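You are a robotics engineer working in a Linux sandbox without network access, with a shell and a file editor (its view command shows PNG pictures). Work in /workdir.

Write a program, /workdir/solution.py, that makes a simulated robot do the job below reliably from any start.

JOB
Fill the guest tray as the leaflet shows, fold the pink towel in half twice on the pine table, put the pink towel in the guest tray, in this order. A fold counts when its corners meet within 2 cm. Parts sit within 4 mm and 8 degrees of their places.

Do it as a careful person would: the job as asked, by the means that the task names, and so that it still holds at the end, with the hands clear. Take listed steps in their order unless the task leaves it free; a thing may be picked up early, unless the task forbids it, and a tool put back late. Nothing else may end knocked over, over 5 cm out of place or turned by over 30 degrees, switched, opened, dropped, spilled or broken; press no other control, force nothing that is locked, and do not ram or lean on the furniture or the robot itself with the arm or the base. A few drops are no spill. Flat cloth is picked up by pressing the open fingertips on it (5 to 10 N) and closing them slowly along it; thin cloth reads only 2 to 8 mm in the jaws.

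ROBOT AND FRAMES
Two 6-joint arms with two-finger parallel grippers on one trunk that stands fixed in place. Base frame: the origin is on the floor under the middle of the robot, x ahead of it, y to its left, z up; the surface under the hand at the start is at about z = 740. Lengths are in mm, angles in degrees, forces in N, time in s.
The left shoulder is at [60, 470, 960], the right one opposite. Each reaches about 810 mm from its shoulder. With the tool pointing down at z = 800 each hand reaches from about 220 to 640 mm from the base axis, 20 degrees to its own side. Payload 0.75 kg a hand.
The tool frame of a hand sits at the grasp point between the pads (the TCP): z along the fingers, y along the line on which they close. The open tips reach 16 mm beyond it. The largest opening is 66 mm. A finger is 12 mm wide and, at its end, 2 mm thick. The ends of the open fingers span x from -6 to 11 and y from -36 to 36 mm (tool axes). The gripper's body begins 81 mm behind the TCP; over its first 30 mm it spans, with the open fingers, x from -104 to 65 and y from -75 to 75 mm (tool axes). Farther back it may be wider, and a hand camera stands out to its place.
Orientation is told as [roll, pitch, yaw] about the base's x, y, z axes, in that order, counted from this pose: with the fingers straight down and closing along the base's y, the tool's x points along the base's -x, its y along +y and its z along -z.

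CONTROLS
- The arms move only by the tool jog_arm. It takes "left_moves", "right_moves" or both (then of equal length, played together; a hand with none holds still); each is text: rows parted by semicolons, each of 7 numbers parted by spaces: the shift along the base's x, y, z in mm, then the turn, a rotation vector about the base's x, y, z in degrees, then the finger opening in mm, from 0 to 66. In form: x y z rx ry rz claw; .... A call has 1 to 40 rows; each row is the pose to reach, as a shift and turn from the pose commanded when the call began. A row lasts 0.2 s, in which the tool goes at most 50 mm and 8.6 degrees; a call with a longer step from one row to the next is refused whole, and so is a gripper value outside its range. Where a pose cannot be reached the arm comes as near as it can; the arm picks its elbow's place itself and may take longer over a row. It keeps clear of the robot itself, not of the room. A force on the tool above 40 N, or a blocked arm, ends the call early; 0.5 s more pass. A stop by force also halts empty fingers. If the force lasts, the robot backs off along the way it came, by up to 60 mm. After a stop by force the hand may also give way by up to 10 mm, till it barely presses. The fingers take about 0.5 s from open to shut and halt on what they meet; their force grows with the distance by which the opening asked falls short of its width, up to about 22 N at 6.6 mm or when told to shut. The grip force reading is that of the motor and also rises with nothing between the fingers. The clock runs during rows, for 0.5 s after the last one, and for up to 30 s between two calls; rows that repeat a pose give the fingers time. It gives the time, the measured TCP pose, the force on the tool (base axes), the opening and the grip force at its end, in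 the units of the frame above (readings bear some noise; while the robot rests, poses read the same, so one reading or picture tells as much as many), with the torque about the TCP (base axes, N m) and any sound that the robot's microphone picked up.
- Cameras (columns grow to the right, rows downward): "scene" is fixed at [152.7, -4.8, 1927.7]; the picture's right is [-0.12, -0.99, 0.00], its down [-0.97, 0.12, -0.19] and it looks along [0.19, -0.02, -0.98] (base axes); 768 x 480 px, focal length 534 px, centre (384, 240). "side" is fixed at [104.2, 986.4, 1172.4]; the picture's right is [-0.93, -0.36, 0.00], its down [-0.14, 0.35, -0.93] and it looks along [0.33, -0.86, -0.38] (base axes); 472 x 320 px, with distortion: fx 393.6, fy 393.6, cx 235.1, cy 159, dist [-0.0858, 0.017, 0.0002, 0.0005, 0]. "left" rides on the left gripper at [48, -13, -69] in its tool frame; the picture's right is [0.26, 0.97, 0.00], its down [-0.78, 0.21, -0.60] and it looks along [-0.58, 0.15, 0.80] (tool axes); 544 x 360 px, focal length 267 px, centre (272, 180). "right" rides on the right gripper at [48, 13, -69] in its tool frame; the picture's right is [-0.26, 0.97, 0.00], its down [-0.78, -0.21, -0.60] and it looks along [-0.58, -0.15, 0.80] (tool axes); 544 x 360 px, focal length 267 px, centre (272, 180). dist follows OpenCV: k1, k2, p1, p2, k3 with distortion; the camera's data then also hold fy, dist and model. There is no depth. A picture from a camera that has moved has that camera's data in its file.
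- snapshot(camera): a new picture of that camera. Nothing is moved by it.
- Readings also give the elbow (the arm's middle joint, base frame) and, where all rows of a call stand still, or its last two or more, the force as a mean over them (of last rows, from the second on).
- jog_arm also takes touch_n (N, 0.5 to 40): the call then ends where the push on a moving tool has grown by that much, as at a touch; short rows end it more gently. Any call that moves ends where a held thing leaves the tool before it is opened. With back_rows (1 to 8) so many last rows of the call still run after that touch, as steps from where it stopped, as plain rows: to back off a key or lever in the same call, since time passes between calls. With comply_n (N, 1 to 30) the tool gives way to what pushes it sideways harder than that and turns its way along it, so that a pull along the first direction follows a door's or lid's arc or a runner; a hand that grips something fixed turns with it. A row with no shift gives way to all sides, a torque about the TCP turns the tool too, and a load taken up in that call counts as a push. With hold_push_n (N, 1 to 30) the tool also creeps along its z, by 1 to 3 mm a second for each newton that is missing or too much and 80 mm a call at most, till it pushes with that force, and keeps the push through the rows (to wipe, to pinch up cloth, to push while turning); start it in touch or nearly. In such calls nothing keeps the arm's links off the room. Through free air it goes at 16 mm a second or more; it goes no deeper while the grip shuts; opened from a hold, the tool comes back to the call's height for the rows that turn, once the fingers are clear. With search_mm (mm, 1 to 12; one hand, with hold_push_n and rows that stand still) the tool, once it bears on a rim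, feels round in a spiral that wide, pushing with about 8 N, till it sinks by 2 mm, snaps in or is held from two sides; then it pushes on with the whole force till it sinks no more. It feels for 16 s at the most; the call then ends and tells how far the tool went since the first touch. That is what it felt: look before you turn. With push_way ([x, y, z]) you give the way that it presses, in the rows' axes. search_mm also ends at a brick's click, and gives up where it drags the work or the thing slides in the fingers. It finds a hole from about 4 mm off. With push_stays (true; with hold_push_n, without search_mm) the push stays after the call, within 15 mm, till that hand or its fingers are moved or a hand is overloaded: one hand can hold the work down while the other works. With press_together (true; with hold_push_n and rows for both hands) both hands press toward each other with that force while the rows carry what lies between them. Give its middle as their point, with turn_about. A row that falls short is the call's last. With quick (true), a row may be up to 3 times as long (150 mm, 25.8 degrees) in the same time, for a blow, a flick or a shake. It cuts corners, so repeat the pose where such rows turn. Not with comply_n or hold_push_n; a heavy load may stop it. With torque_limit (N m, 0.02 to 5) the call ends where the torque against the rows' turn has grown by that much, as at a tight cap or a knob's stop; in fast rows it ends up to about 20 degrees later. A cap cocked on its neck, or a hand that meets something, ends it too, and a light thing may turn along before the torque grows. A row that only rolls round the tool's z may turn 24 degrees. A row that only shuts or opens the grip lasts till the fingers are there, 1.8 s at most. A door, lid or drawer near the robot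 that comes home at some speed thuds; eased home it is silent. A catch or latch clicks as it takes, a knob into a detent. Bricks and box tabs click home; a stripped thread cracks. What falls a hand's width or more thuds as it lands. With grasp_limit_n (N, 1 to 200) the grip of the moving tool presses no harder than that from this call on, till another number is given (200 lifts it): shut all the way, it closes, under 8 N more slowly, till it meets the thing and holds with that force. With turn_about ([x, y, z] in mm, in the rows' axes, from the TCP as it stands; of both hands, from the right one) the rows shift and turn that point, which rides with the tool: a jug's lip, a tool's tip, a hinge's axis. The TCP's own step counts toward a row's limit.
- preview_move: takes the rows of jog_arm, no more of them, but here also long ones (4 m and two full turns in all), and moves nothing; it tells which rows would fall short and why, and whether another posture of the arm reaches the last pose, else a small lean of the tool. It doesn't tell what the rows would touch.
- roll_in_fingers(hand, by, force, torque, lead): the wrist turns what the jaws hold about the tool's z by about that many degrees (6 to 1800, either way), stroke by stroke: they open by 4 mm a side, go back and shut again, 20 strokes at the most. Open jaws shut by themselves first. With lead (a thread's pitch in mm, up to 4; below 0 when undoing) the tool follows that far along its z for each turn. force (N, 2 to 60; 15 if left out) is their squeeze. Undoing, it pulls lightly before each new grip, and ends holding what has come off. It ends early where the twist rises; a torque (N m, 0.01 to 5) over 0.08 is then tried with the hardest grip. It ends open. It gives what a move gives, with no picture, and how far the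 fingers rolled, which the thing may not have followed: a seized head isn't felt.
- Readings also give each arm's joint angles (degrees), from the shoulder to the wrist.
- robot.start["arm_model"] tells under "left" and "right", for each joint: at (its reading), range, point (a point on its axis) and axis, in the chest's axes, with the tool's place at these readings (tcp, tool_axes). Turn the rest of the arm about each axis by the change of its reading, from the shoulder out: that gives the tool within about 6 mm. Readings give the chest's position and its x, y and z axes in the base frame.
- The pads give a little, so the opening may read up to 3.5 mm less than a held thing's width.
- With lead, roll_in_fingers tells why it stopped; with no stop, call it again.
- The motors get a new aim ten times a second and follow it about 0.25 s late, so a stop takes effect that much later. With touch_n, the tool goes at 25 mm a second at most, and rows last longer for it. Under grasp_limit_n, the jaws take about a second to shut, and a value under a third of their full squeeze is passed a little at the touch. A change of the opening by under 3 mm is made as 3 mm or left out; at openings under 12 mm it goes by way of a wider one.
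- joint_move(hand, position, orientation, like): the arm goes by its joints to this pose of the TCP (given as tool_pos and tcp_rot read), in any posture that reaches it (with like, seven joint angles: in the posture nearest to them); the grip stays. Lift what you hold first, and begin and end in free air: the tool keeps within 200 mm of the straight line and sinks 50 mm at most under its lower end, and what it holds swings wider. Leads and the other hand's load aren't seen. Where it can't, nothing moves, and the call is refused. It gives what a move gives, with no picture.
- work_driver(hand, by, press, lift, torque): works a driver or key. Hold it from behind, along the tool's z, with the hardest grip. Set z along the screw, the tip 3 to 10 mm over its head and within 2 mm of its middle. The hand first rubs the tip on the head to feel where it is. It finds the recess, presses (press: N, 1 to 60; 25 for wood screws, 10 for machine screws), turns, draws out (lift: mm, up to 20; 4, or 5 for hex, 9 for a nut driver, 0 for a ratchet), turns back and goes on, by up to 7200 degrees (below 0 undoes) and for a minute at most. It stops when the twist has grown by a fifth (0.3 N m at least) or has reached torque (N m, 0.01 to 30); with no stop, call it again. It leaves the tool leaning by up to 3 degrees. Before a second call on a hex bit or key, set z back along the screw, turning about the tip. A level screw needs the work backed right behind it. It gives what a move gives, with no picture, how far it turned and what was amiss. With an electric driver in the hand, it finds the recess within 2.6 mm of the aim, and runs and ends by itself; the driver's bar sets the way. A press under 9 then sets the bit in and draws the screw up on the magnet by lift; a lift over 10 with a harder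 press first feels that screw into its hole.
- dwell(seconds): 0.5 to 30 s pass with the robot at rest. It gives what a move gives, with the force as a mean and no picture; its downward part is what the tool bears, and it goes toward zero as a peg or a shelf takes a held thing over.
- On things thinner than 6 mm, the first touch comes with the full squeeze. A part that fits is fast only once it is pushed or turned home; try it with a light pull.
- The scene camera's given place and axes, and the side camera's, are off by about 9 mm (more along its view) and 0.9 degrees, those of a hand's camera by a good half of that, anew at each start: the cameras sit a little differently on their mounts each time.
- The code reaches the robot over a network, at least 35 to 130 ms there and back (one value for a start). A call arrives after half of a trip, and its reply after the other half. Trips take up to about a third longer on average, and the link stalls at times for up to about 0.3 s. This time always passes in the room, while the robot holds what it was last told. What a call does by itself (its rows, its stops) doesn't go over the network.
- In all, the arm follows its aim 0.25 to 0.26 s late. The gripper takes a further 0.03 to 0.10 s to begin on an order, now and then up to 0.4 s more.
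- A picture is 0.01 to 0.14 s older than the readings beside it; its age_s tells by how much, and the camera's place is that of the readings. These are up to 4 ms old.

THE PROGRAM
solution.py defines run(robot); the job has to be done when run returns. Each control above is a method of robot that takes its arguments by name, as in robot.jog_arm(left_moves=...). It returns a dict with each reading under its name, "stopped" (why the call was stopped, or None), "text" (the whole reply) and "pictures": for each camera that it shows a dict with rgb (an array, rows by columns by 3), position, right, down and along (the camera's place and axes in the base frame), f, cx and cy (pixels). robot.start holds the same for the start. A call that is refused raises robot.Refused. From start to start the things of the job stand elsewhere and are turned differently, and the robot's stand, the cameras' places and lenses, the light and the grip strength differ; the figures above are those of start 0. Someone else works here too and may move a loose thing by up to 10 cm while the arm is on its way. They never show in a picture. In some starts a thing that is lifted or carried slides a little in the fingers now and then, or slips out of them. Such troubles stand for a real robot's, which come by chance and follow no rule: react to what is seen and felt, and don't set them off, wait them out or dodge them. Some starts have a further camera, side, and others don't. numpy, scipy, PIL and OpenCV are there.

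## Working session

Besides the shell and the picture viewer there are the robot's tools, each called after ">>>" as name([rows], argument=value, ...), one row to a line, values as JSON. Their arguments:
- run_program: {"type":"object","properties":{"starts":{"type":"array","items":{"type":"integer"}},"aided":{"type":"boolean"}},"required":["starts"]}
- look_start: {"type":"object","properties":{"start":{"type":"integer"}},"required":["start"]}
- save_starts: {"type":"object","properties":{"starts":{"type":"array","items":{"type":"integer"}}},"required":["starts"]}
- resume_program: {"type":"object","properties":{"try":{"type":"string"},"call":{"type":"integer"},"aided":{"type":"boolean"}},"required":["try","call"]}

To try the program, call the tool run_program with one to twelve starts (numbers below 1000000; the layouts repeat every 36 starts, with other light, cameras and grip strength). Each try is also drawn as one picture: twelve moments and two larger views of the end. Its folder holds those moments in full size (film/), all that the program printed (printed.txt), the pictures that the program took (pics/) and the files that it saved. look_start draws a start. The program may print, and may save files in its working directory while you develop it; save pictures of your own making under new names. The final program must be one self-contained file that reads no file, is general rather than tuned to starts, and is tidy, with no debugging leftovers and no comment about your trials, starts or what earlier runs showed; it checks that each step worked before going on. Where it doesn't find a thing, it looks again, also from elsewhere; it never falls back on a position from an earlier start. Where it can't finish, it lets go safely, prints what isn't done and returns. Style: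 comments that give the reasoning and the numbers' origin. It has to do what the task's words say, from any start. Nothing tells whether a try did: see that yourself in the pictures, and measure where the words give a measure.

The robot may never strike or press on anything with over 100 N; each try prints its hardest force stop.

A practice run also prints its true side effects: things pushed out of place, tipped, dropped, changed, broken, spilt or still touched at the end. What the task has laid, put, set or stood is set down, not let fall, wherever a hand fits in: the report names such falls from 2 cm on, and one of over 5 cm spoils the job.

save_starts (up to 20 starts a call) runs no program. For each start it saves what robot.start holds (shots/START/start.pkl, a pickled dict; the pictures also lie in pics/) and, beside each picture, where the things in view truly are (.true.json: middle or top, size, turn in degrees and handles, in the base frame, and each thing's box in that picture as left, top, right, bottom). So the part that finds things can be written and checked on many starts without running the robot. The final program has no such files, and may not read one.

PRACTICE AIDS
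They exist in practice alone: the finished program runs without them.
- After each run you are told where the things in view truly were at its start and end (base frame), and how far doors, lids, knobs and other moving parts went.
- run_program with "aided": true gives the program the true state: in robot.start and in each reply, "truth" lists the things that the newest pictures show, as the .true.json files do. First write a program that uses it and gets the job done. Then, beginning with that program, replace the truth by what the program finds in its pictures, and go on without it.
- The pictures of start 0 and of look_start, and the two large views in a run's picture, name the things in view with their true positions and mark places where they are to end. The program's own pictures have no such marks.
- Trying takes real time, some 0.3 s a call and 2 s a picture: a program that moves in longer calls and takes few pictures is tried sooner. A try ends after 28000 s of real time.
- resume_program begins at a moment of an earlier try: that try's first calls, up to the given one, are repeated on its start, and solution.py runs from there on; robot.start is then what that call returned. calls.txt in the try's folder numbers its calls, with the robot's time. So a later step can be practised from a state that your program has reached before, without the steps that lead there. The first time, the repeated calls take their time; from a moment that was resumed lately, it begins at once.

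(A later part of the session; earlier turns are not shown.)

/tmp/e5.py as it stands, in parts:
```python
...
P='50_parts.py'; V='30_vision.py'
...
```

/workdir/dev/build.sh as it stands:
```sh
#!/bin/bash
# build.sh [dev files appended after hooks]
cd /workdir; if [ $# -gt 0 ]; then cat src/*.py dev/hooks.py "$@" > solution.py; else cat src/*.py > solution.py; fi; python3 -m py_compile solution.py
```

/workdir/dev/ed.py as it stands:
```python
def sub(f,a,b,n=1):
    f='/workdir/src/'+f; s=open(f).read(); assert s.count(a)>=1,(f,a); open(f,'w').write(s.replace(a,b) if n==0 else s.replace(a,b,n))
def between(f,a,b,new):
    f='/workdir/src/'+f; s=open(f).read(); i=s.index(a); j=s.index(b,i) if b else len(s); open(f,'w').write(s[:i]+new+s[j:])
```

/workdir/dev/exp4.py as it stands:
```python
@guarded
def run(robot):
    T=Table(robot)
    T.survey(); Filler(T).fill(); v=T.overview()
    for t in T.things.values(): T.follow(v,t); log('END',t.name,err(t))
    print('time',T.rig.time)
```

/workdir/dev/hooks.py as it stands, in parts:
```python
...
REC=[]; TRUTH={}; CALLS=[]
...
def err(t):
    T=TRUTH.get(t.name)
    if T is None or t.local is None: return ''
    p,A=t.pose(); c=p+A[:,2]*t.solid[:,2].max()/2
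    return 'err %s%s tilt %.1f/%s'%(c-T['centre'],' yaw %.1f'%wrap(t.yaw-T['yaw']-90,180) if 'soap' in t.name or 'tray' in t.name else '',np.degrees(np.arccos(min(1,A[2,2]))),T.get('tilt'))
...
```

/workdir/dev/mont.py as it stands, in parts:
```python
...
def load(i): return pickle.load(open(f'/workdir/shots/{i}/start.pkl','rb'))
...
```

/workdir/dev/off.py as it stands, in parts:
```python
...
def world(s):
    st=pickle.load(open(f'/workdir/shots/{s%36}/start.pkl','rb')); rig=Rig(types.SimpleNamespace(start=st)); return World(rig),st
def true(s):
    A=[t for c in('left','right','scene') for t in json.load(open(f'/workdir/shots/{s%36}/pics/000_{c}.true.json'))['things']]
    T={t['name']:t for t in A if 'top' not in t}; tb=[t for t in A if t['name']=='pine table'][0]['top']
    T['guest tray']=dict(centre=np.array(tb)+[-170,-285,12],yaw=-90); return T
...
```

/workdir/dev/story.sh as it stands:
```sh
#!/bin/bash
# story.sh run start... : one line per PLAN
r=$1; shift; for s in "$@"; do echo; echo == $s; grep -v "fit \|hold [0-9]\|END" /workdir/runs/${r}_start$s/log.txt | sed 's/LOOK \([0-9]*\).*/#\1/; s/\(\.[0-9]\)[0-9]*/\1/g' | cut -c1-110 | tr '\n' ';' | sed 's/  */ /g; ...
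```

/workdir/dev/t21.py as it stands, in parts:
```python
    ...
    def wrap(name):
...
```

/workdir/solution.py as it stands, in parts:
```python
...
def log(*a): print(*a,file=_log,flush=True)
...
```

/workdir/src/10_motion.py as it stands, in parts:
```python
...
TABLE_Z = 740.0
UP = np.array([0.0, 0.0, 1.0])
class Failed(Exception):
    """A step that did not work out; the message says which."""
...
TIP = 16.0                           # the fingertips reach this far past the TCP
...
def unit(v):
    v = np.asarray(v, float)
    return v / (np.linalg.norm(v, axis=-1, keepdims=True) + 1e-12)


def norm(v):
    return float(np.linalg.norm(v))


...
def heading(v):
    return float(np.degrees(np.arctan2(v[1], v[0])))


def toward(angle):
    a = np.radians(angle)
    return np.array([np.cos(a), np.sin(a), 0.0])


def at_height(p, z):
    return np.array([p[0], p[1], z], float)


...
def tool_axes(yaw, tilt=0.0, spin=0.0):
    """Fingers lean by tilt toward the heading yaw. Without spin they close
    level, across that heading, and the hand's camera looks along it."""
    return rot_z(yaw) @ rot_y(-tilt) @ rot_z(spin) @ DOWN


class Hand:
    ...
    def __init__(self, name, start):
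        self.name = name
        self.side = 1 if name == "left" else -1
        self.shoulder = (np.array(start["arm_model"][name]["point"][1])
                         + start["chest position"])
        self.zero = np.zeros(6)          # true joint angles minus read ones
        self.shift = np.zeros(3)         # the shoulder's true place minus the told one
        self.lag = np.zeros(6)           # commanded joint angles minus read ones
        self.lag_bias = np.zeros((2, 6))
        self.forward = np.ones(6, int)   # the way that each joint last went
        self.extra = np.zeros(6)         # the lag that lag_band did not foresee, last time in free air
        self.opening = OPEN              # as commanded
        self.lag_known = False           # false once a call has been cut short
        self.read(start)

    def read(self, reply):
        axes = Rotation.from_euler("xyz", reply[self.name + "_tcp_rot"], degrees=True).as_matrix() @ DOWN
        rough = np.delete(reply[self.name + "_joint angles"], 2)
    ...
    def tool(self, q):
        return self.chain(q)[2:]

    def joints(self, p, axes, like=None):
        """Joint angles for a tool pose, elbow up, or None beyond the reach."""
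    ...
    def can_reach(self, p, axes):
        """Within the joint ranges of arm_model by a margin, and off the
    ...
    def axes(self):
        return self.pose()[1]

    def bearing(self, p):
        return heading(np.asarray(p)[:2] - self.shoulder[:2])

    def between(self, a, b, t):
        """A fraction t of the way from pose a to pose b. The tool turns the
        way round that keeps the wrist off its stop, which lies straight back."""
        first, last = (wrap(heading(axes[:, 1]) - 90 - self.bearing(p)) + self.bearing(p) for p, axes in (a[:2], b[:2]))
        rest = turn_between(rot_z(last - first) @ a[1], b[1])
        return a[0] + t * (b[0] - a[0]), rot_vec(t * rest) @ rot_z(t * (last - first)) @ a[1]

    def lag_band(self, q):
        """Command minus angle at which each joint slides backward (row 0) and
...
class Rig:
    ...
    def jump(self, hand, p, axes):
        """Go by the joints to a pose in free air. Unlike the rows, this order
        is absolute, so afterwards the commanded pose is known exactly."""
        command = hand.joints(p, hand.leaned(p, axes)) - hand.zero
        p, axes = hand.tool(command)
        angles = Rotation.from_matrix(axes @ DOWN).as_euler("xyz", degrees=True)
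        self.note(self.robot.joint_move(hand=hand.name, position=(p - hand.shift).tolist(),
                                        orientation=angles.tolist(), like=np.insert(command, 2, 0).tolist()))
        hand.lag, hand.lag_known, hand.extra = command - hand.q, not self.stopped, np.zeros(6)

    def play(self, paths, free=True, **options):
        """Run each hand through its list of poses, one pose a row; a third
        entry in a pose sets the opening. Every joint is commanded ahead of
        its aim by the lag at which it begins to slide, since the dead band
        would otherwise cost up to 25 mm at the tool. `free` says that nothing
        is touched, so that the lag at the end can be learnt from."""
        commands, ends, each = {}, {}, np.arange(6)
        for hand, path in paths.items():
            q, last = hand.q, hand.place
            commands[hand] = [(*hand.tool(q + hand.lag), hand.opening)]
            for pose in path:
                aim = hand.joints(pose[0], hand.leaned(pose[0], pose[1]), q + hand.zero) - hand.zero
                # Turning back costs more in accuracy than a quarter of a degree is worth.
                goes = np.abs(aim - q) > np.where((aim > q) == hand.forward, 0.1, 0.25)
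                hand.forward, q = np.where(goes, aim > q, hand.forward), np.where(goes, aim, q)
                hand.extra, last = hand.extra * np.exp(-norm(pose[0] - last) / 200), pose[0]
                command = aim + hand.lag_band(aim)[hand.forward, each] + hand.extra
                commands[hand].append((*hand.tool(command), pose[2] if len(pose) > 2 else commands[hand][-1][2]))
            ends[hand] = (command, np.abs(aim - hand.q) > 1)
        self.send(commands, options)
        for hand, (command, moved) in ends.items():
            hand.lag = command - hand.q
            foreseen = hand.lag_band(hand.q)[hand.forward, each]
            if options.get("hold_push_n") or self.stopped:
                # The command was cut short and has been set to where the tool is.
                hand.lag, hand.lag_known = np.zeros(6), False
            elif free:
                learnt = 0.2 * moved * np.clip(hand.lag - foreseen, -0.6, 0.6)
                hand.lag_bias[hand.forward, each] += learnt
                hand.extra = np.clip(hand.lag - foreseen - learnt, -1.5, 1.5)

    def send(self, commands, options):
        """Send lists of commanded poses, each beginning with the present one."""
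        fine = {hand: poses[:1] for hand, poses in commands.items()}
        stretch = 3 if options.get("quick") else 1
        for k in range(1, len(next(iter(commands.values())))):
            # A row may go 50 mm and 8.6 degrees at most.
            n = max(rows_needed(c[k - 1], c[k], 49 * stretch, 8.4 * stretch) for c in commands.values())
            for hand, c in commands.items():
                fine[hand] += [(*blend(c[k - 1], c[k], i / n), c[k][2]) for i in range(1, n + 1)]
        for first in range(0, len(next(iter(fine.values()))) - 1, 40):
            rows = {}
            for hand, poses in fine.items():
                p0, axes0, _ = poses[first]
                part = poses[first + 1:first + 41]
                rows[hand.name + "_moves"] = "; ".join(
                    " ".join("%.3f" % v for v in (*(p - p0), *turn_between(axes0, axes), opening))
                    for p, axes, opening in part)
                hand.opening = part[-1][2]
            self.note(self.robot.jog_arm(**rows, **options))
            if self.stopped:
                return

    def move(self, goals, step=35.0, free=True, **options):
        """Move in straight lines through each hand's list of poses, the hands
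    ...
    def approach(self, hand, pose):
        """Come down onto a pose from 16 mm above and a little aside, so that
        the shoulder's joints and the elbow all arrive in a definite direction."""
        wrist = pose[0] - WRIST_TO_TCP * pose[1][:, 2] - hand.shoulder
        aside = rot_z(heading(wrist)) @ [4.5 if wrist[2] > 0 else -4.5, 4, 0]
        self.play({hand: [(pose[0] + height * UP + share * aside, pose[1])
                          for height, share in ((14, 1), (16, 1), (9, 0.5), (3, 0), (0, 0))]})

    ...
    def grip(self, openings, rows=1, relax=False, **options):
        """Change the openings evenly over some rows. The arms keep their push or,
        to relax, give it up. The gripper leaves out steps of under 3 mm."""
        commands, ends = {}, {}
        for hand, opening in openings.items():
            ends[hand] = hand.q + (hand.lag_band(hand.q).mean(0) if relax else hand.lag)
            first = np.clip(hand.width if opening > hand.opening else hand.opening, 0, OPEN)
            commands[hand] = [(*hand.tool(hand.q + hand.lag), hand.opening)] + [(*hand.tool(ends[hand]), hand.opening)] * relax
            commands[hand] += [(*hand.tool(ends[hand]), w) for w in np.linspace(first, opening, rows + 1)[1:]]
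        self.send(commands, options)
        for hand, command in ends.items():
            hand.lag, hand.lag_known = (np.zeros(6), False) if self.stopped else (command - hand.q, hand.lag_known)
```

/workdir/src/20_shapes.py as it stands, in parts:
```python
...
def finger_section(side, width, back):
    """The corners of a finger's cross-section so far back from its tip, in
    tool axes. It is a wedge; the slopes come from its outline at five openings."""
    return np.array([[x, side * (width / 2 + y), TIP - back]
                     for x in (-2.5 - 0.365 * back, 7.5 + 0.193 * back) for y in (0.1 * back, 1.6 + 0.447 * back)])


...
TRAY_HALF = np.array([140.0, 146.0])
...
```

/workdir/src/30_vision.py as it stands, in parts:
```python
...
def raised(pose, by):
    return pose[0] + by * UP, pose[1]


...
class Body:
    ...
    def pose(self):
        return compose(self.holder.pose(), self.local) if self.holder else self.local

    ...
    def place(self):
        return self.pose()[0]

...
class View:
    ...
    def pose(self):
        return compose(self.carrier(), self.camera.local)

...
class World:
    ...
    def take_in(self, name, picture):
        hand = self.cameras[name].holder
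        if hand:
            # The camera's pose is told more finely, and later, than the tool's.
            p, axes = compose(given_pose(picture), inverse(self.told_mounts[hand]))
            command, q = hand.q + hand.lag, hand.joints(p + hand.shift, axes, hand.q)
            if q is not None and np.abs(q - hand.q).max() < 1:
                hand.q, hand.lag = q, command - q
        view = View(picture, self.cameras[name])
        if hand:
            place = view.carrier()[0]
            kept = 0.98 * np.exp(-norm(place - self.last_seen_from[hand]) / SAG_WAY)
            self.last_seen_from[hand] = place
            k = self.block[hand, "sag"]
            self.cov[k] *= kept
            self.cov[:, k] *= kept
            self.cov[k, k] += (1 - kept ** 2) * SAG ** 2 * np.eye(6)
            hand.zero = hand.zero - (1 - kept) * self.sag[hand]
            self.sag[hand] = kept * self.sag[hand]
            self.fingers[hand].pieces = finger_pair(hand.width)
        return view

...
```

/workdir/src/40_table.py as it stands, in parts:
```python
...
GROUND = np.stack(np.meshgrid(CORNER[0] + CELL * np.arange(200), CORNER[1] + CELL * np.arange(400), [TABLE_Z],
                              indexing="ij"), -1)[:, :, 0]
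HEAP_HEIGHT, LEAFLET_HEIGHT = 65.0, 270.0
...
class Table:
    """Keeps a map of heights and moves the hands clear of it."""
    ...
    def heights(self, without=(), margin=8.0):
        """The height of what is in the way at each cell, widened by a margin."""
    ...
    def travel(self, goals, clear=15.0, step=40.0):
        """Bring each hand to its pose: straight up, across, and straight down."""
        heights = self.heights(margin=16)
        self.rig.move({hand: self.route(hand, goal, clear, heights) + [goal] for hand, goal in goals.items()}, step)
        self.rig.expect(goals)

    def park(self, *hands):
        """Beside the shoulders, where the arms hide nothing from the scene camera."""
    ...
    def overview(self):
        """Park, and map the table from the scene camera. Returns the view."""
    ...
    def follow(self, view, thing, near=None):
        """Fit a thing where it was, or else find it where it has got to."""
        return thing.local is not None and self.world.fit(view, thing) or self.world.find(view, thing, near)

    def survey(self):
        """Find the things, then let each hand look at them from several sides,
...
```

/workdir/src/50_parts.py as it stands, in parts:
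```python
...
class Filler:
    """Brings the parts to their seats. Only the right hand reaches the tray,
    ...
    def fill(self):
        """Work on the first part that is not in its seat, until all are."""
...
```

```bash
cd /workdir; grep -n "\.lag\b\|lag_known" src/*.py | cut -c1-170; cat > /tmp/e6.py <<'EOF'
exec(open('dev/ed.py').read())
M='10_motion.py'; V='30_vision.py'; T='40_table.py'
sub(M,'''        self.lag = np.zeros(6)           # commanded joint angles minus read ones
''','')
sub(M,'''        self.lag_known = False           # false once a call has been cut short
        self.read(start)
''','''        self.read(start)
        self.command = self.q            # the joint angles of the commanded pose
        self.in_step = False             # whether that is known exactly
''')
sub(M,"hand.lag, hand.lag_known, hand.extra = command - hand.q, not self.stopped, np.zeros(6)","hand.command, hand.in_step, hand.extra = command, not self.stopped, np.zeros(6)")
sub(M,"commands[hand] = [(*hand.tool(q + hand.lag), hand.opening)]","commands[hand] = [(*hand.tool(hand.command), hand.opening)]")
between(M,"            hand.lag = command - hand.q\n            foreseen","    def send(",'''            hand.command = command
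            if options.get("hold_push_n") or self.stopped:
                # The command was cut short and has been set to where the tool is.
                hand.command, hand.in_step = hand.q, False
            elif free:
                unforeseen = command - hand.q - hand.lag_band(hand.q)[hand.forward, each]
                learnt = 0.2 * moved * np.clip(unforeseen, -0.6, 0.6)
                hand.lag_bias[hand.forward, each] += learnt
                hand.extra = np.clip(unforeseen - learnt, -1.5, 1.5)

''')
sub(M,"ends[hand] = hand.q + (hand.lag_band(hand.q).mean(0) if relax else hand.lag)","ends[hand] = hand.q + hand.lag_band(hand.q).mean(0) if relax else hand.command")
sub(M,"[(*hand.tool(hand.q + hand.lag), hand.opening)] + [","[(*hand.tool(hand.command), hand.opening)] + [")
sub(M,"hand.lag, hand.lag_known = (np.zeros(6), False) if self.stopped else (command - hand.q, hand.lag_known)","hand.command, hand.in_step = (hand.q, False) if self.stopped else (command, hand.in_step)")
sub(V,"command, q = hand.q + hand.lag, hand.joints(p + hand.shift, axes, hand.q)","q = hand.joints(p + hand.shift, axes, hand.q)")
sub(V,"hand.q, hand.lag = q, command - q","hand.q = q")
sub(T,"hand.lag_known","hand.in_step")
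EOF
python3 /tmp/e6.py && dev/build.sh dev/exp4.py; grep -n "\.lag\b\|lag_known" src/*.py; cat dev/exp1.py
```

```text
src/10_motion.py:93:        self.lag = np.zeros(6)           # commanded joint angles minus read ones
src/10_motion.py:98:        self.lag_known = False           # false once a call has been cut short
src/10_motion.py:232:        hand.lag, hand.lag_known, hand.extra = command - hand.q, not self.stopped, np.zeros(6)
src/10_motion.py:243:            commands[hand] = [(*hand.tool(q + hand.lag), hand.opening)]
src/10_motion.py:255:            hand.lag = command - hand.q
src/10_motion.py:259:                hand.lag, hand.lag_known = np.zeros(6), False
src/10_motion.py:261:                learnt = 0.2 * moved * np.clip(hand.lag - foreseen, -0.6, 0.6)
src/10_motion.py:263:                hand.extra = np.clip(hand.lag - foreseen - learnt, -1.5, 1.5)
src/10_motion.py:334:            ends[hand] = hand.q + (hand.lag_band(hand.q).mean(0) if relax else hand.lag)
src/10_motion.py:336:            commands[hand] = [(*hand.tool(hand.q + hand.lag), hand.opening)] + [(*hand.tool(ends[hand]), hand.opening)] * relax
src/10_motion.py:340:            hand.lag, hand.lag_known = (np.zeros(6), False) if self.stopped else (command - hand.q, hand.lag_known)
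src/30_vision.py:265:            command, q = hand.q + hand.lag, hand.joints(p + hand.shift, axes, hand.q)
src/30_vision.py:267:                hand.q, hand.lag = q, command - q
src/40_table.py:100:            if not hand.lag_known or norm(hand.place - goal[0]) > 40 or abs(hand.q[3]) > 90:
def lean(hand,p,yaw=None,least=0):
    yaw=hand.bearing(p) if yaw is None else yaw
    for t in range(least,95,3):
        if hand.can_reach(p,tool_axes(yaw,t)): return tool_axes(yaw,t)
    raise Failed('reach %s'%p)
def run(robot):
    g=Rig(robot); L,R=g.left,g.right
    R.zero=np.array([0.43,-0.11,-0.13,-1.46,1.06,1.11])
    def see(*cams):
        for c in cams: r=robot.snapshot(camera=c)
        t=truth(r); log('t',g.time,'towel',t and (t['own_corners'],t['lies_open']),'L',L.place,L.width,'R',R.place,R.width); return np.array(t['own_corners']) if t else None
    def go(goals,**k):
        g.move(goals,**k)
        for h,p in goals.items(): log(h.name,'err',h.place-p[-1][0],'lag',h.lag,'F',h.force,g.stopped)
    def pinch(h,p,axes,press=10):
        z=TABLE_Z+TIP*-axes[2,2]+6*np.hypot(*axes[:2,2])
        go({h:[(at_height(p,z+70),axes),(at_height(p,z+25),axes)]}); g.settle({h:(at_height(p,z+25),axes)})
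        go({h:[(at_height(p,z-press),axes)]},step=10,free=False); see(h.name)
        g.grip({h:0},8); log('width',h.width,h.place); see(h.name)
    c=np.array(truth(robot.start)['own_corners']); mid=np.array(truth(robot.start)['centre'])
    g.jump(L,np.array([330,500,1050.]),tool_axes(0,0)); g.jump(R,np.array([400,-100,1000.]),tool_axes(40,20))
    p=c[2]+unit(mid-c[2])*18; a=lean(R,at_height(p,750))
    go({R:[(at_height(p,900),a)]})
    pinch(R,p,a)
    top=np.array([420,30,1290.]); go({R:[(at_height(p,950),a),(top,lean(R,top,least=60))]})
    robot.dwell(seconds=1); see('left','side','scene')
    q=np.array([400,-150,800.]); go({R:[(np.array([380,150,1240.]),tool_axes(60,90)),(np.array([380,60,1100.]),tool_axes(60,60)),(np.array([400,-100,850.]),tool_axes(55,30)),(q,tool_axes(55,30))]},step=30)
    c=see('left','side','scene')
    p=c[0]+unit(q-c[0])*[1,1,0]*18; a=lean(L,at_height(p,750),-75)
    go({L:[(at_height(p,900),a)]}); pinch(L,p,a)
    hl,hr=np.array([480,350,1080.]),np.array([480,-130,1080.])
    go({L:[(at_height(p,900),a),(hl,tool_axes(-75,30))],R:[(at_height(q,900),R.axes),(hr,tool_axes(60,35))]})
    see('side','scene')
    go({L:[(hl+[0,15,0],L.axes)],R:[(hr-[0,15,0],R.axes)]},step=5); see('side','scene')
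    go({L:[(np.array([500,400,980.]),tool_axes(-75,20)),(np.array([270,400,775.]),tool_axes(-75,0))],R:[(np.array([500,-90,980.]),tool_axes(60,35)),(np.array([270,-90,785.]),tool_axes(70,10))]},step=25)
    see('side','scene')
```

```bash
cd /workdir; ls runs/008_start0/pics | grep png | tr '\n' ' '; grep towel runs/008_start0/log.txt | cut -c1-220; cat dev/tile.py; cd runs/008_start0/pics; python3 /workdir/dev/tile.py /workdir/view/a.png 3 1 $(ls *side.png) $(ls *scene.png | sed -n '2p;5p') 2>&1 | tail -1
```

```text
import sys,cv2,numpy as np,os
# tile.py out cols scale files...
out,cols,sc=sys.argv[1],int(sys.argv[2]),float(sys.argv[3])
ims=[]
for f in sys.argv[4:]:
    im=cv2.imread(f); k=sc*544/im.shape[1]; im=cv2.resize(im,None,fx=k,fy=k,interpolation=cv2.INTER_AREA if k<1 else cv2.INTER_CUBIC)
    cv2.putText(im,os.path.basename(f)[:-4],(3,14),0,0.5,(0,255,0),1); ims.append(im)
H=max(i.shape[0] for i in ims);W=max(i.shape[1] for i in ims)
rows=(len(ims)+cols-1)//cols; M=np.zeros((rows*H,cols*W,3),np.uint8)
for k,i in enumerate(ims): M[k//cols*H:k//cols*H+i.shape[0],k%cols*W:k%cols*W+i.shape[1]]=i
cv2.imwrite(out,M)
ValueError: max() iterable argument is emptyls: cannot access 'runs/008_start0/pics': No such file or directory
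grep: runs/008_start0/log.txt: No such file or directory
bash: cd: runs/008_start0/pics: No such file or directory
ls: cannot access '*side.png': No such file or directory
ls: cannot access '*scene.png': No such file or directory
```

View /workdir/view/a.png

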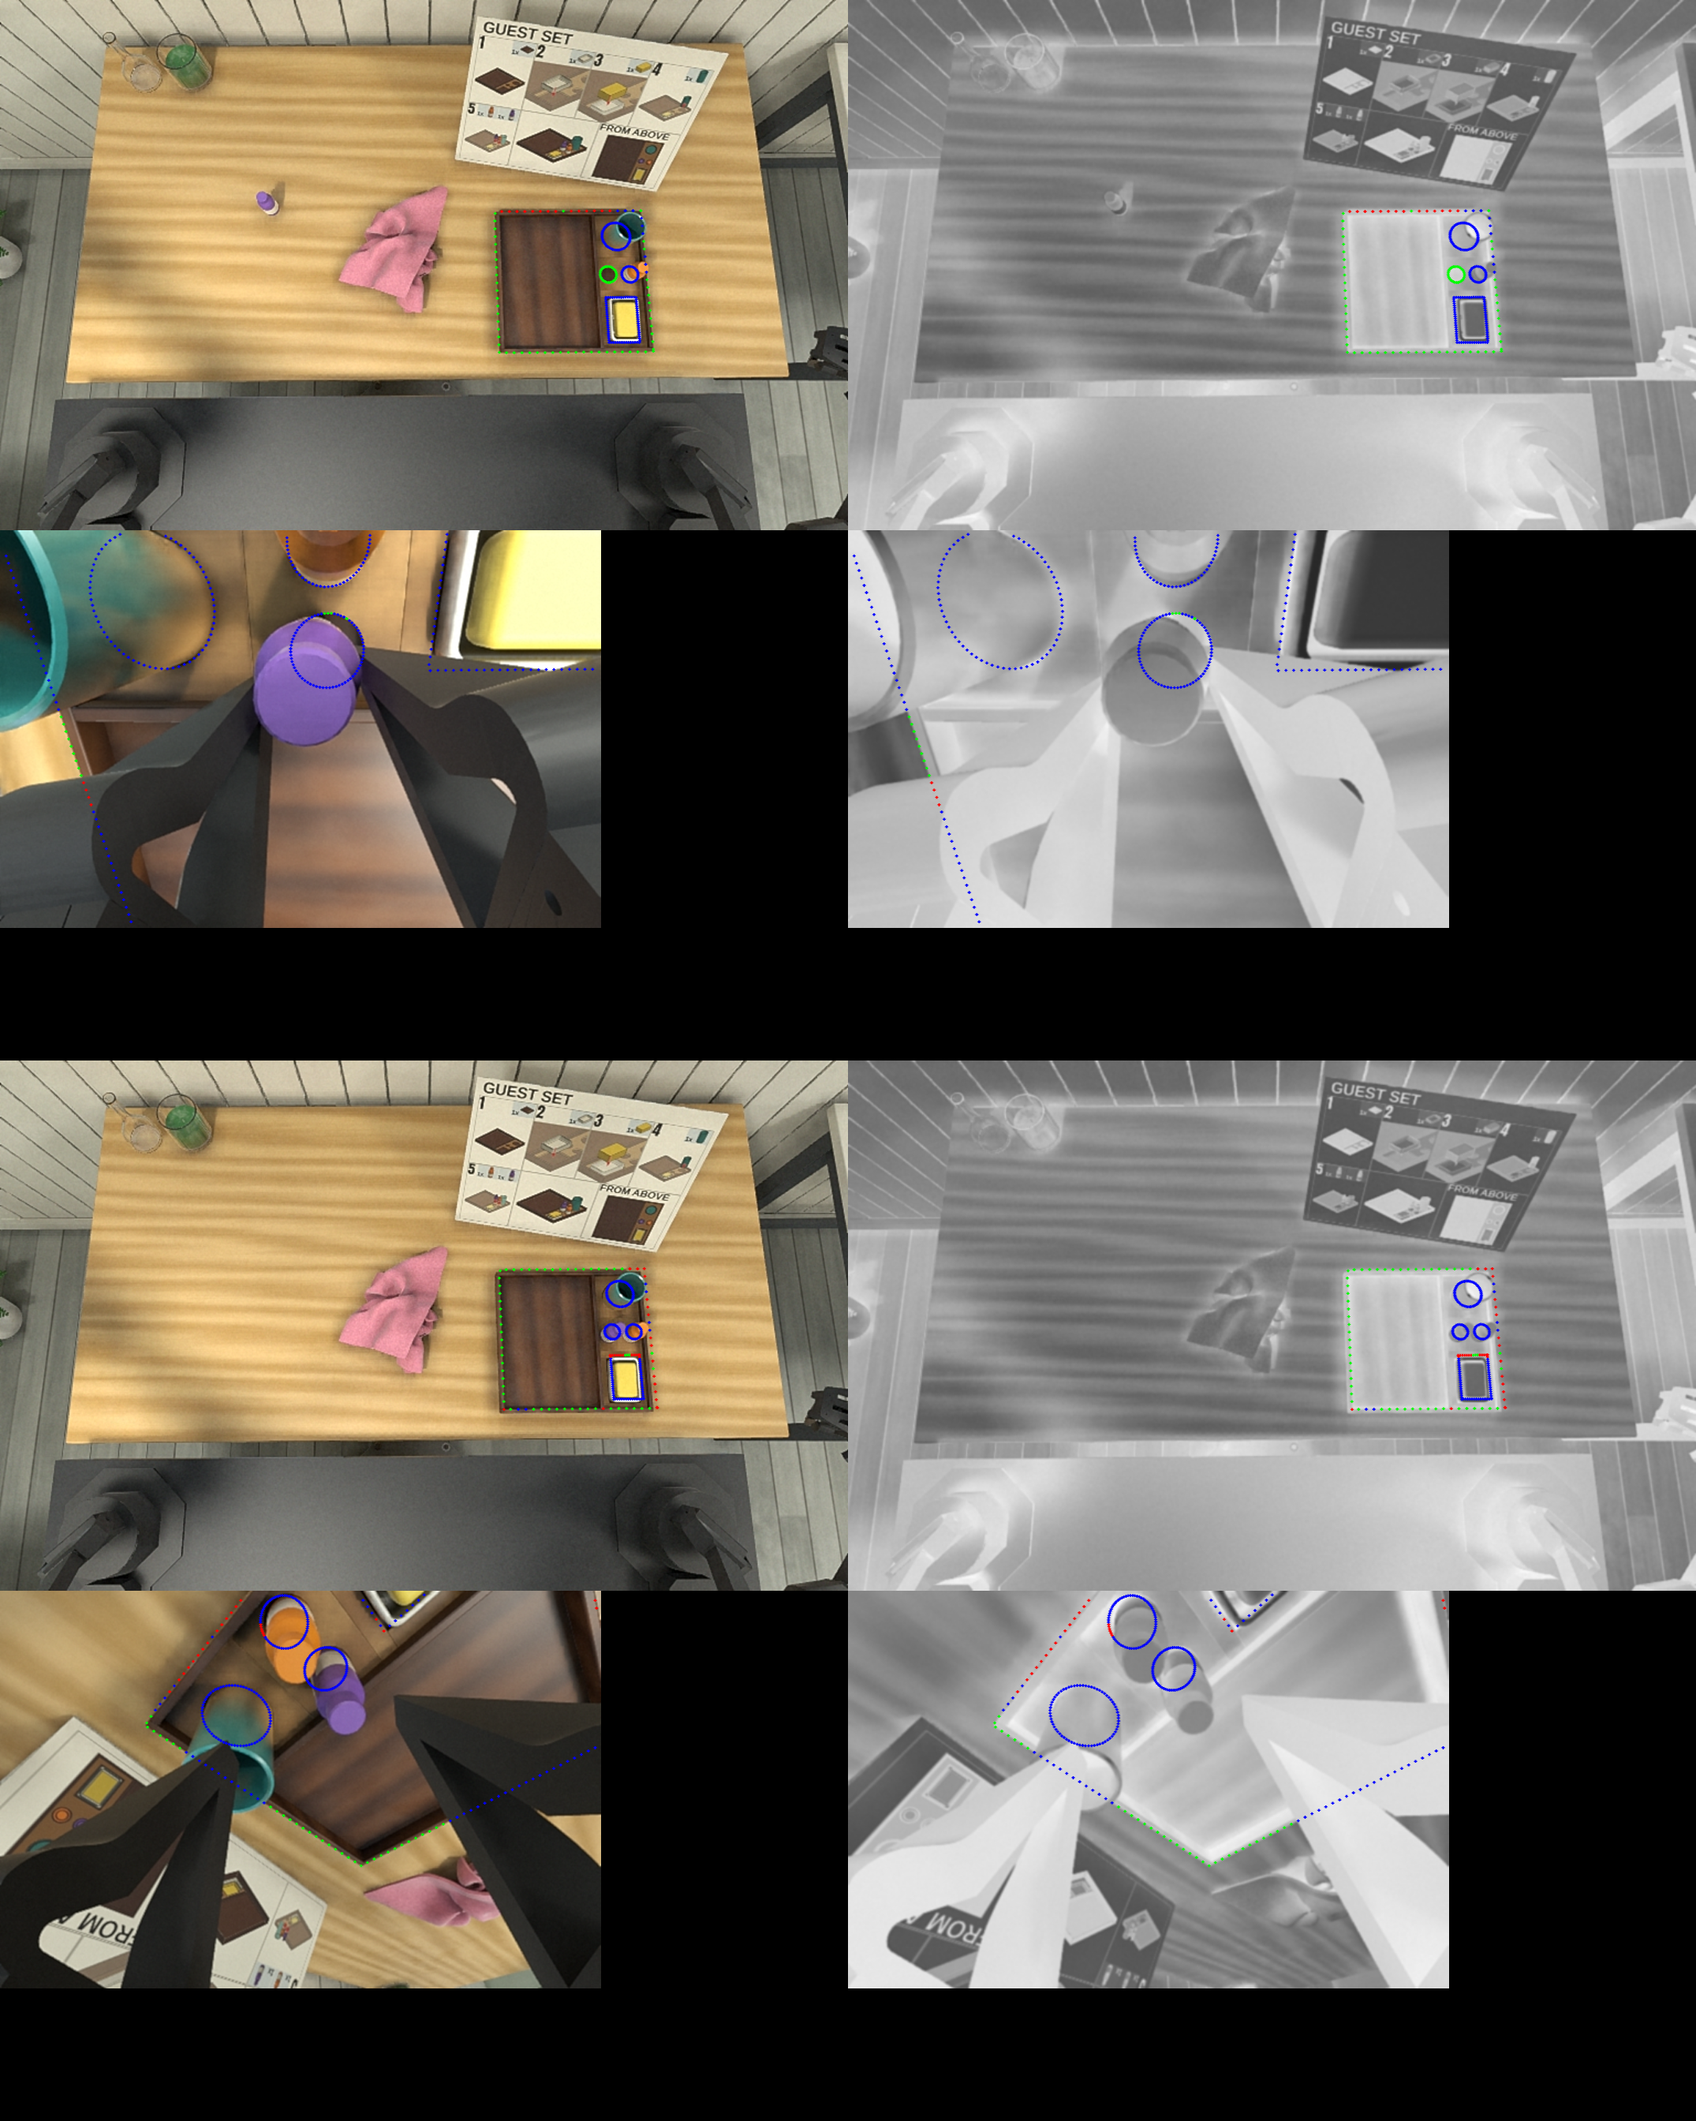

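```bash
cd /workdir; rm view/a.png; d=$(ls -d runs/008*); echo $d; ls $d/pics | grep png | tr '\n' ' '; grep towel $d/log.txt | cut -c1-200; cd $d/pics && python3 /workdir/dev/tile.py /workdir/view/a.png 3 0.9 $(ls *side.png) $(ls *scene.png | sed -n '2p;5p')
```

```text
runs/008_start7
000_left.png 000_right.png 000_scene.png 000_side.png 010_right.png 013_right.png 017_left.png 018_side.png 019_scene.png 022_left.png 023_side.png 024_scene.png 032_left.png 035_left.png 037_side.png 038_scene.png 040_side.png 041_scene.png 043_side.png 044_scene.png t 9.9 towel ([[292.0, 125.0, 743.0], [365.0, 34.0, 743.0], [531.0, -29.0, 743.0], [308.0, 100.0, 789.0]], 0.29) L [ 331.2  499.4 1043.2] 66.1 R [516.1 -22.2 762.8] 66.1
t 17.1 towel ([[292.0, 125.0, 743.0], [364.0, 35.0, 743.0], [524.0, -11.0, 762.0], [311.0, 91.0, 788.0]], 0.29) L [ 330.8  499.5 1043.3] 66.1 R [514.8 -16.2 762.6] 8.0
t 21.5 towel ([[452.0, 47.0, 772.0], [398.0, -7.0, 882.0], [426.0, 34.0, 1295.0], [469.0, -9.0, 1035.0]], 0.09) L [ 330.6  499.4 1043.6] 66.1 R [ 420.9   30.1 1287.1] 2.7
t 29.2 towel ([[430.0, 175.0, 743.0], [365.0, 60.0, 743.0], [406.0, -141.0, 802.0], [364.0, -42.0, 746.0]], 0.44) L [ 330.5  499.5 1043.9] 66.1 R [ 398.9 -147.9  799. ] 2.7
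t 37.7 towel ([[432.0, 173.0, 742.0], [365.0, 60.0, 743.0], [405.0, -143.0, 800.0], [364.0, -42.0, 746.0]], 0.44) L [432.8 154.7 760.4] 65.7 R [ 398.  -149.9  797. ] 2.7
t 40.3 towel ([[438.0, 174.0, 746.0], [371.0, 76.0, 743.0], [405.0, -143.0, 800.0], [364.0, -42.0, 746.0]], 0.4) L [438.4 154.3 761.2] 9.1 R [ 398.2 -150.1  796.7] 2.7
t 43.7 towel ([[474.0, 343.0, 1052.0], [460.0, 254.0, 998.0], [481.0, -110.0, 1086.0], [461.0, 44.0, 903.0]], 0.21) L [ 478.3  339.8 1078.7] 8.4 R [ 474.5 -118.3 1082.2] 2.7
t 45.6 towel ([[474.0, 352.0, 1056.0], [464.0, 254.0, 999.0], [478.0, -120.0, 1085.0], [451.0, 44.0, 912.0]], 0.2) L [ 477.8  348.2 1082.6] 8.4 R [ 471.5 -127.2 1082. ] 2.7
t 50.3 towel ([[275.0, 406.0, 765.0], [289.0, 301.0, 745.0], [273.0, -66.0, 795.0], [360.0, 99.0, 743.0]], 0.27) L [278.5 390.4 779.3] 8.4 R [268.2 -73.1 795.2] 2.7
```

View /workdir/view/a.png

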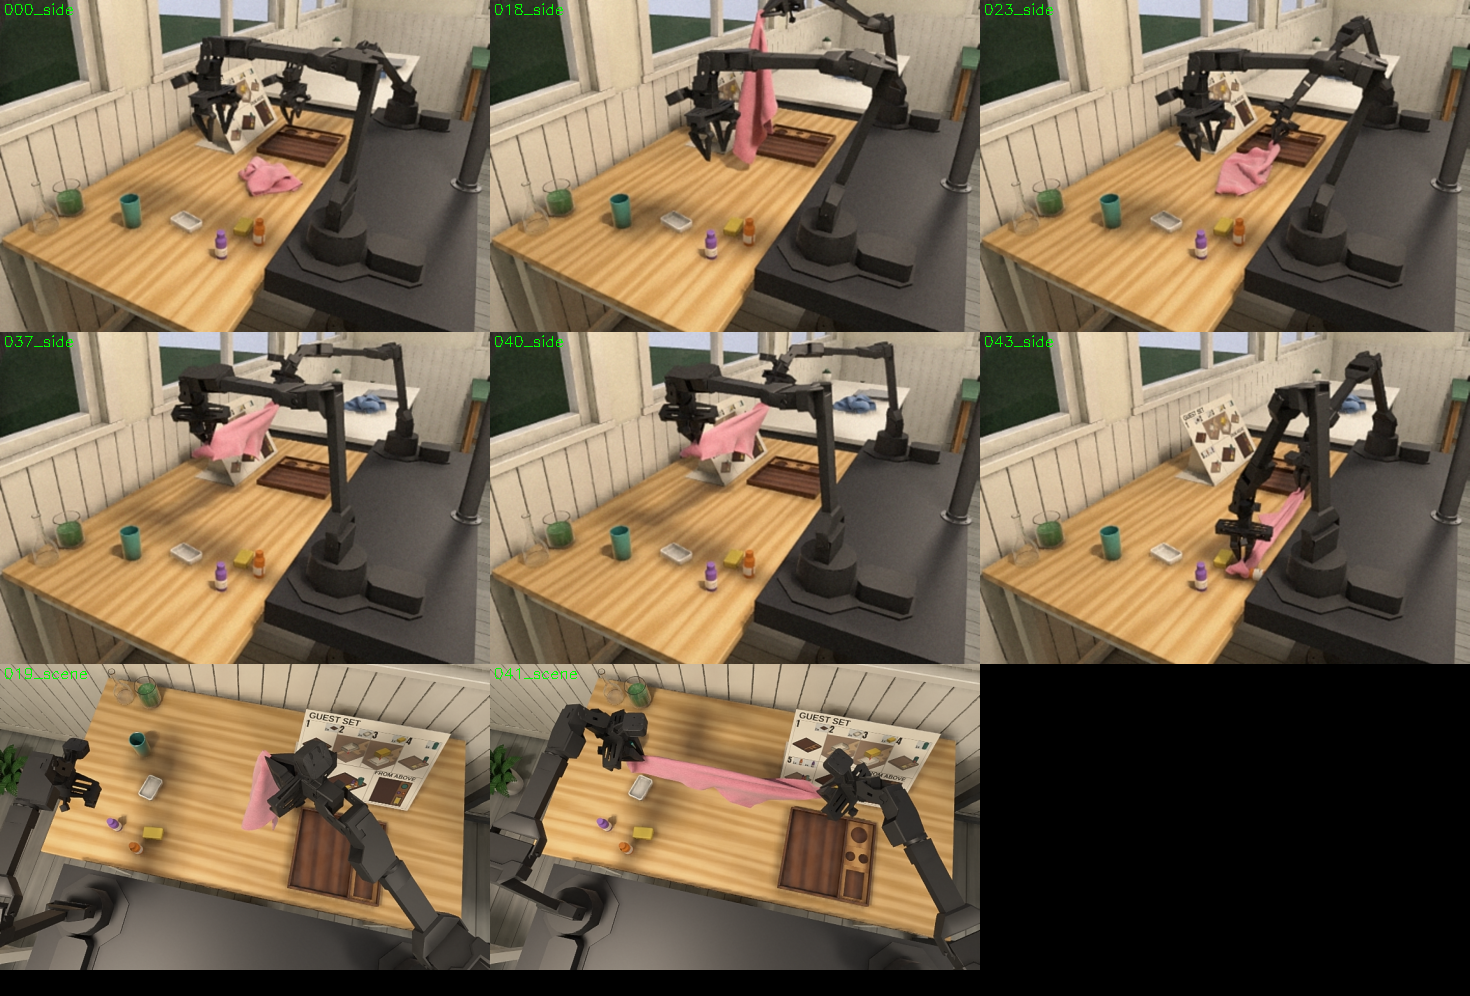

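```bash
cd /workdir; sed -n 1,19p dev/off.py | cut -c1-200; cat > dev/t22.py <<'EOF'
import pickle,glob,json,numpy as np,os
os.environ['LOGFILE']='/workdir/view/x.txt'
exec(open('/workdir/solution.py').read())
for d in sorted(glob.glob('/workdir/runs/01[5-9]_start*/log.pkl'))[:0]: pass
for s in range(36):
    T=json.load(open(glob.glob(f'/workdir/shots/{s}/pics/*scene.true.json')[0]))
    T=T['things'] if isinstance(T,dict) else T
    tr=[t for t in T if t['name']=='guest tray'][0]; lf=[t for t in T if t['name']=='leaflet']; tw=[t for t in T if t['name']=='pink towel'][0]
    c=tr.get('centre') or tr.get('top')
    print(s,'tray',c[:2],'top' in tr,'leaf',lf and (lf[0]['centre'],lf[0]['size'],lf[0]['yaw']),'tip',tw['own_corners'][2][:2],'dR %.0f dL %.0f'%tuple(np.hypot(tw['own_corners'][2][0]-60,tw['own_corners'][2][1]-y) for y in (-470,470)))
EOF
python3 dev/t22.py | cut -c1-150
```

```text
# offline helpers: exec this
import glob,pickle,json,sys,types,time
exec(''.join(open(f).read() for f in sorted(glob.glob('/workdir/src/*.py'))))
np.set_printoptions(linewidth=220,suppress=True,precision=2)
def world(s):
    st=pickle.load(open(f'/workdir/shots/{s%36}/start.pkl','rb')); rig=Rig(types.SimpleNamespace(start=st)); return World(rig),st
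def true(s):
    A=[t for c in('left','right','scene') for t in json.load(open(f'/workdir/shots/{s%36}/pics/000_{c}.true.json'))['things']]
    T={t['name']:t for t in A if 'top' not in t}; tb=[t for t in A if t['name']=='pine table'][0]['top']
    T['guest tray']=dict(centre=np.array(tb)+[-170,-285,12],yaw=-90); return T
def draw(view,L,im=None,k=2):
    if im is None: im=cv2.resize(view.rgb,None,fx=k,fy=k,interpolation=cv2.INTER_CUBIC)
    for u,g,s in zip(L['uv'],L['good'],L['shown']):
        cv2.circle(im,tuple(np.int32((u+.5)*k*4-2)),4,(0,255,0) if g else (255,0,0) if s else (0,0,255),-1,cv2.LINE_AA,2)
    return im
def save(f,ims,cols):
    H=max(i.shape[0] for i in ims);W=max(i.shape[1] for i in ims); M=np.zeros(((len(ims)+cols-1)//cols*H,cols*W,3),np.uint8)
    for k,i in enumerate(ims): M[k//cols*H:k//cols*H+i.shape[0],k%cols*W:k%cols*W+i.shape[1]]=i
    cv2.imwrite(f,M[...,::-1])
0 tray [395.0, -288.0] True leaf [] tip [562.0, -88.0] dR 631 dL 751
1 tray [445.0, -338.0] True leaf [] tip [590.0, -128.0] dR 631 dL 799
2 tray [395.0, -288.0] True leaf [] tip [593.0, -93.0] dR 653 dL 775
3 tray [445.0, -388.0] True leaf [] tip [650.0, -168.0] dR 663 dL 869
4 tray [395.0, -238.0] True leaf [] tip [492.0, -76.0] dR 585 dL 696
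5 tray [445.0, -238.0] True leaf [] tip [609.0, -58.0] dR 686 dL 762
6 tray [395.0, -238.0] True leaf [] tip [576.0, -14.0] dR 689 dL 707
7 tray [395.0, -188.0] True leaf ([696.0, -243.0, 873.0], [420.0, 193.0, 265.0], -90.0) tip [524.0, -40.0] dR 633 dL 689
8 tray [395.0, -388.0] True leaf [] tip [566.0, -193.0] dR 577 dL 834
9 tray [445.0, -338.0] True leaf [] tip [657.0, -103.0] dR 701 dL 827
10 tray [395.0, -238.0] True leaf [] tip [535.0, -41.0] dR 640 dL 698
11 tray [395.0, -288.0] True leaf [] tip [609.0, -107.0] dR 658 dL 796
12 tray [395.0, -238.0] True leaf [] tip [592.0, -51.0] dR 677 dL 745
13 tray [445.0, -338.0] True leaf [] tip [647.0, -102.0] dR 693 dL 820
14 tray [395.0, -288.0] True leaf [] tip [550.0, -92.0] dR 619 dL 746
15 tray [395.0, -288.0] True leaf [] tip [628.0, -46.0] dR 709 dL 767
16 tray [445.0, -338.0] True leaf [] tip [639.0, -117.0] dR 678 dL 825
17 tray [445.0, -338.0] True leaf [] tip [594.0, -144.0] dR 626 dL 814
18 tray [445.0, -338.0] True leaf [] tip [595.0, -112.0] dR 644 dL 791
19 tray [395.0, -238.0] True leaf [] tip [503.0, -65.0] dR 600 dL 695
20 tray [445.0, -238.0] True leaf [] tip [558.0, -41.0] dR 657 dL 714
21 tray [395.0, -288.0] True leaf [] tip [633.0, 31.0] dR 761 dL 722
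22 tray [395.0, -288.0] True leaf [] tip [567.0, -51.0] dR 658 dL 727
23 tray [395.0, -238.0] True leaf ([723.0, -212.0, 873.0], [420.0, 193.0, 265.0], -93.0) tip [558.0, 42.0] dR 714 dL 657
24 tray [395.0, -238.0] True leaf [] tip [569.0, -42.0] dR 665 dL 722
25 tray [445.0, -338.0] True leaf [] tip [625.0, -65.0] dR 695 dL 778
26 tray [445.0, -238.0] True leaf [] tip [619.0, -79.0] dR 682 dL 784
27 tray [395.0, -288.0] True leaf [] tip [586.0, -88.0] dR 650 dL 767
28 tray [445.0, -238.0] True leaf [] tip [607.0, -21.0] dR 708 dL 735
29 tray [445.0, -338.0] True leaf [] tip [567.0, -128.0] dR 612 dL 784
30 tray [395.0, -288.0] True leaf [] tip [599.0, -49.0] dR 684 dL 748
31 tray [395.0, -288.0] True leaf [] tip [557.0, -61.0] dR 644 dL 727
32 tray [445.0, -238.0] True leaf [] tip [579.0, -11.0] dR 693 dL 708
33 tray [445.0, -288.0] True leaf [] tip [612.0, -25.0] dR 709 dL 741
34 tray [395.0, -288.0] True leaf [] tip [573.0, -57.0] dR 659 dL 735
35 tray [445.0, -238.0] True leaf [] tip [629.0, -23.0] dR 724 dL 753
```

```bash
cd /workdir; cat >> dev/hooks.py <<'EOF'
# checkpoints for resume_program
class _P(pickle.Pickler):
    def persistent_id(s,o):
        if isinstance(o,Recorder): return ('robot','')
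        if isinstance(o,type) and globals().get(o.__name__) is o and o.__module__==Table.__module__: return ('class',o.__name__)
class _U(pickle.Unpickler):
    def persistent_load(s,p): return s.robot if p[0]=='robot' else globals()[p[1]]
BASE=[0]
def checkpoint(name,obj):
    n=BASE[0]+len(CALLS)-1; log('CHECKPOINT',name,'call',n,'t',obj.rig.time)
    if 'LOGFILE' not in os.environ:
        with open('ck_%s.pkl'%name,'wb') as f: _P(f).dump((n,obj))
def restore(robot,path):
    u=_U(open(path,'rb')); u.robot=robot; n,obj=u.load(); BASE[0]=n; return obj
def film(T,*cams):
    for c in cams:
        if c=='side' and not getattr(T,'side',True): continue
        try: r=T.rig.robot.snapshot(camera=c)
        except T.rig.robot.Refused: T.side=False; continue
        h=T.world.cameras[c].holder if c!='side' else None
        REC.append(dict(cam=c,pic=r['pictures'][c],q=h and h.q.copy(),width=h and h.width,truth=r.get('truth'),time=T.rig.time))
    t=TRUTH.get('pink towel'); L,R=T.rig.hands
    log('FILM',len(REC)-1,'t%.0f'%T.rig.time,t and (np.int32(t['own_corners']).tolist(),t['lies_open']),'L',L.place.round(),L.width,'R',R.place.round(),R.width)
    return t and np.array(t['own_corners'])
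EOF
cat > dev/exp6.py <<'EOF'
def tip_height(axes, opening):
    pts=np.vstack([finger_section(s,opening,0) for s in (-1,1)])
    return TABLE_Z-(pts@axes[2]).min()
def pinch_pose(T,hand,corner,inward,s=25,opening=44):
    best=(np.inf,None); H=T.heights(margin=8); H=np.where(T.towel&(H<=TABLE_Z+HEAP_HEIGHT),TABLE_Z,H)
    for yaw in range(0,360,10):
        skew=abs(wrap(yaw+90-heading(inward),180))
        for tilt in range(0,41,4):
            a=tool_axes(yaw,tilt); c=a[:,1]*np.sign(a[:,1]@inward+1e-6)
            mid=at_height(corner+s*inward-c*opening/2*np.cos(np.radians(skew)),0)
            p=at_height(mid-a@[2.5,0,TIP],tip_height(a,opening))
            if hand.can_reach(p,a) and hand.can_reach(p+40*UP,a):
                q=hand.joints(p,a); cost=skew+tilt+.1*abs(q[5])
                if cost<best[0]: best=(cost,(p,a),c*np.cos(np.radians(skew)),tilt,skew)
    return best
def pinch(T,goals,s=25,opening=44):
    rig=T.rig; P={h:pinch_pose(T,h,*g,s,opening) for h,g in goals.items()}
    for h,b in P.items():
        if b[1] is None: raise Failed('no reach')
        log('pinch',h.name,b[1][0],'tilt',b[3],'skew %.0f'%b[4])
    T.travel({h:(*raised(b[1],40),opening) for h,b in P.items()},20)
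    for h,b in P.items(): rig.approach(h,raised(b[1],14))
    rig.move({h:[raised(b[1],-4)] for h,b in P.items()},6,free=False)
    log(' down',[h.place-b[1][0] for h,b in P.items()])
    rig.play({h:[(b[1][0]-4*UP+b[2]*(opening-w)/2*.9,b[1][1],w) for w in np.linspace(opening,0,9)[1:]]+[(b[1][0]-4*UP+b[2]*opening/2*.9,b[1][1],0)] for h,b in P.items()},False)
    w=[h.width for h in P]
    rig.move({h:[raised(h.pose(),40)] for h in P},10); log(' widths',w,[h.width for h in P])
def release(T,*hands):
    T.rig.grip({h:40 for h in hands},2); T.rig.move({h:[raised(h.pose(),70)] for h in hands},20)
def edge(T): return GROUND[T.top][:,0].min(), T.tray.place[1]+TRAY_HALF[1]
def hang_lay(T,h):
    rig=T.rig; near,tray=edge(T); x=near+140; left=h.side>0
    top=np.array([x,max(-40,tray+90) if left else 70,TABLE_Z+545]); a=tool_axes(h.bearing(top),20)
    rig.move({h:[raised(h.pose(),150),(top,a)]}); T.rig.robot.dwell(seconds=1); film(T,'side','scene')
    end=np.array([x,top[1]+470 if left else max(tray-30,-330),TABLE_Z+(25 if left else 55)]); ae=tool_axes(h.bearing(end),0)
    mid=at_height(top+np.clip(end-top,-330,330),TABLE_Z+510-min(330,abs(end[1]-top[1]))*1.1)
    rig.move({h:[(top-25*UP,a),(mid,ae),(end,ae)]},30)
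    return film(T,'side','scene')
def towel(T,variant):
    rig=T.rig; L,R=rig.hands; near,tray=edge(T); log('near',near,'tray',tray,'variant',variant)
    pts=GROUND[T.towel]; mid=pts.mean(0); p=pts[np.argmax(pts@toward(125))]; T.towel=T.towel&False
    pinch(T,{L:(p,unit(mid-p))},35,56); c=hang_lay(T,L); release(T,L); T.park(L)
    c=film(T,'scene'); i=np.argmin(c[:,1]); mid=np.array(TRUTH['pink towel']['centre'])
    pinch(T,{R:(c[i],unit((mid-c[i])*[1,1,0]))}); c=hang_lay(T,R)
    j=(i+2)%4; mid=np.array(TRUTH['pink towel']['centre'])
    pinch(T,{L:(c[j],unit((mid-c[j])*[1,1,0]))}); checkpoint('diag',T)
    yr=max(tray+70,-150); span=(470,430,390,470)[variant%4]; x=near+300
    def both(x,z,span,y=yr+235): return {L:(np.array([x,y+span/2,TABLE_Z+z]),tool_axes(-40,10)),R:(np.array([x,y-span/2,TABLE_Z+z]),tool_axes(50,20))}
    def go(*legs,**k): rig.move({h:[leg[h] for leg in legs] for h in (L,R)},**k)
    go(both(near+150,250,330),both(near+180,400,span)); film(T,'side','scene')
    if variant%4==3 or variant>=4:
        rig.play({h:[both(near+180+dx,400+dz,span-40)[h] for dx,dz in [(0,0)]+[(60,-40),(60,-40),(-50,30),(-50,30)]*2+[(0,0)]] for h in (L,R)},quick=True); film(T,'side','scene')
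    go(both(x,330,470),both(x,260,470),both(near+110,70,470),both(near+40,25,470),step=25); c=film(T,'side','scene')
    checkpoint('tri',T)
    d=unit((c[j]-c[i])*[1,1,0]); off=[abs(np.cross(d,c[k]-c[i])[2]) if k not in (i,j) else -1 for k in range(4)]; k=int(np.argmax(off)); log('apex',k,off)
    h=R if (c[k]-c[i])@d<(c[j]-c[i])@d/2 else L; o=L if h is R else R
    release(T,h); c=film(T,'scene'); inward=unit((unit(c[i]-c[k])+unit(c[j]-c[k]))*[1,1,0])
    pinch(T,{h:(c[k],inward)}); span=400
    go(both(near+150,200,330),both(near+180,340,span)); film(T,'side','scene')
    go(both(x+30,330,span),both(x+30,290,span),both(near+110,70,span),both(near+40,20,span),step=25); film(T,'side','scene')
    release(T,L,R); T.park(); c=film(T,'scene'); log('sides',[round(norm(c[k]-c[k-1])) for k in range(4)]); checkpoint('flat',T)
@guarded
def run(robot):
    T=Table(robot); T.side='side' in robot.start['pictures']
    T.survey(); Filler(T).fill(); v=T.overview()
    for t in T.things.values(): T.follow(v,t); log('END',t.name,err(t))
    checkpoint('filled',T); print('filled',T.rig.time)
    towel(T,VARIANTS[int(os.getcwd().split('start')[-1])])
VARIANTS={7:0,0:1,3:2,23:3,5:4,21:5,2:6,17:7}
EOF
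dev/build.sh dev/exp6.py; ls shots/{7,0,3,23,5,21,2,17}/pics/*side.png
```

```text
shots/0/pics/000_side.png
shots/17/pics/000_side.png
shots/2/pics/000_side.png
shots/21/pics/000_side.png
shots/23/pics/000_side.png
shots/3/pics/000_side.png
shots/5/pics/000_side.png
shots/7/pics/000_side.png
```

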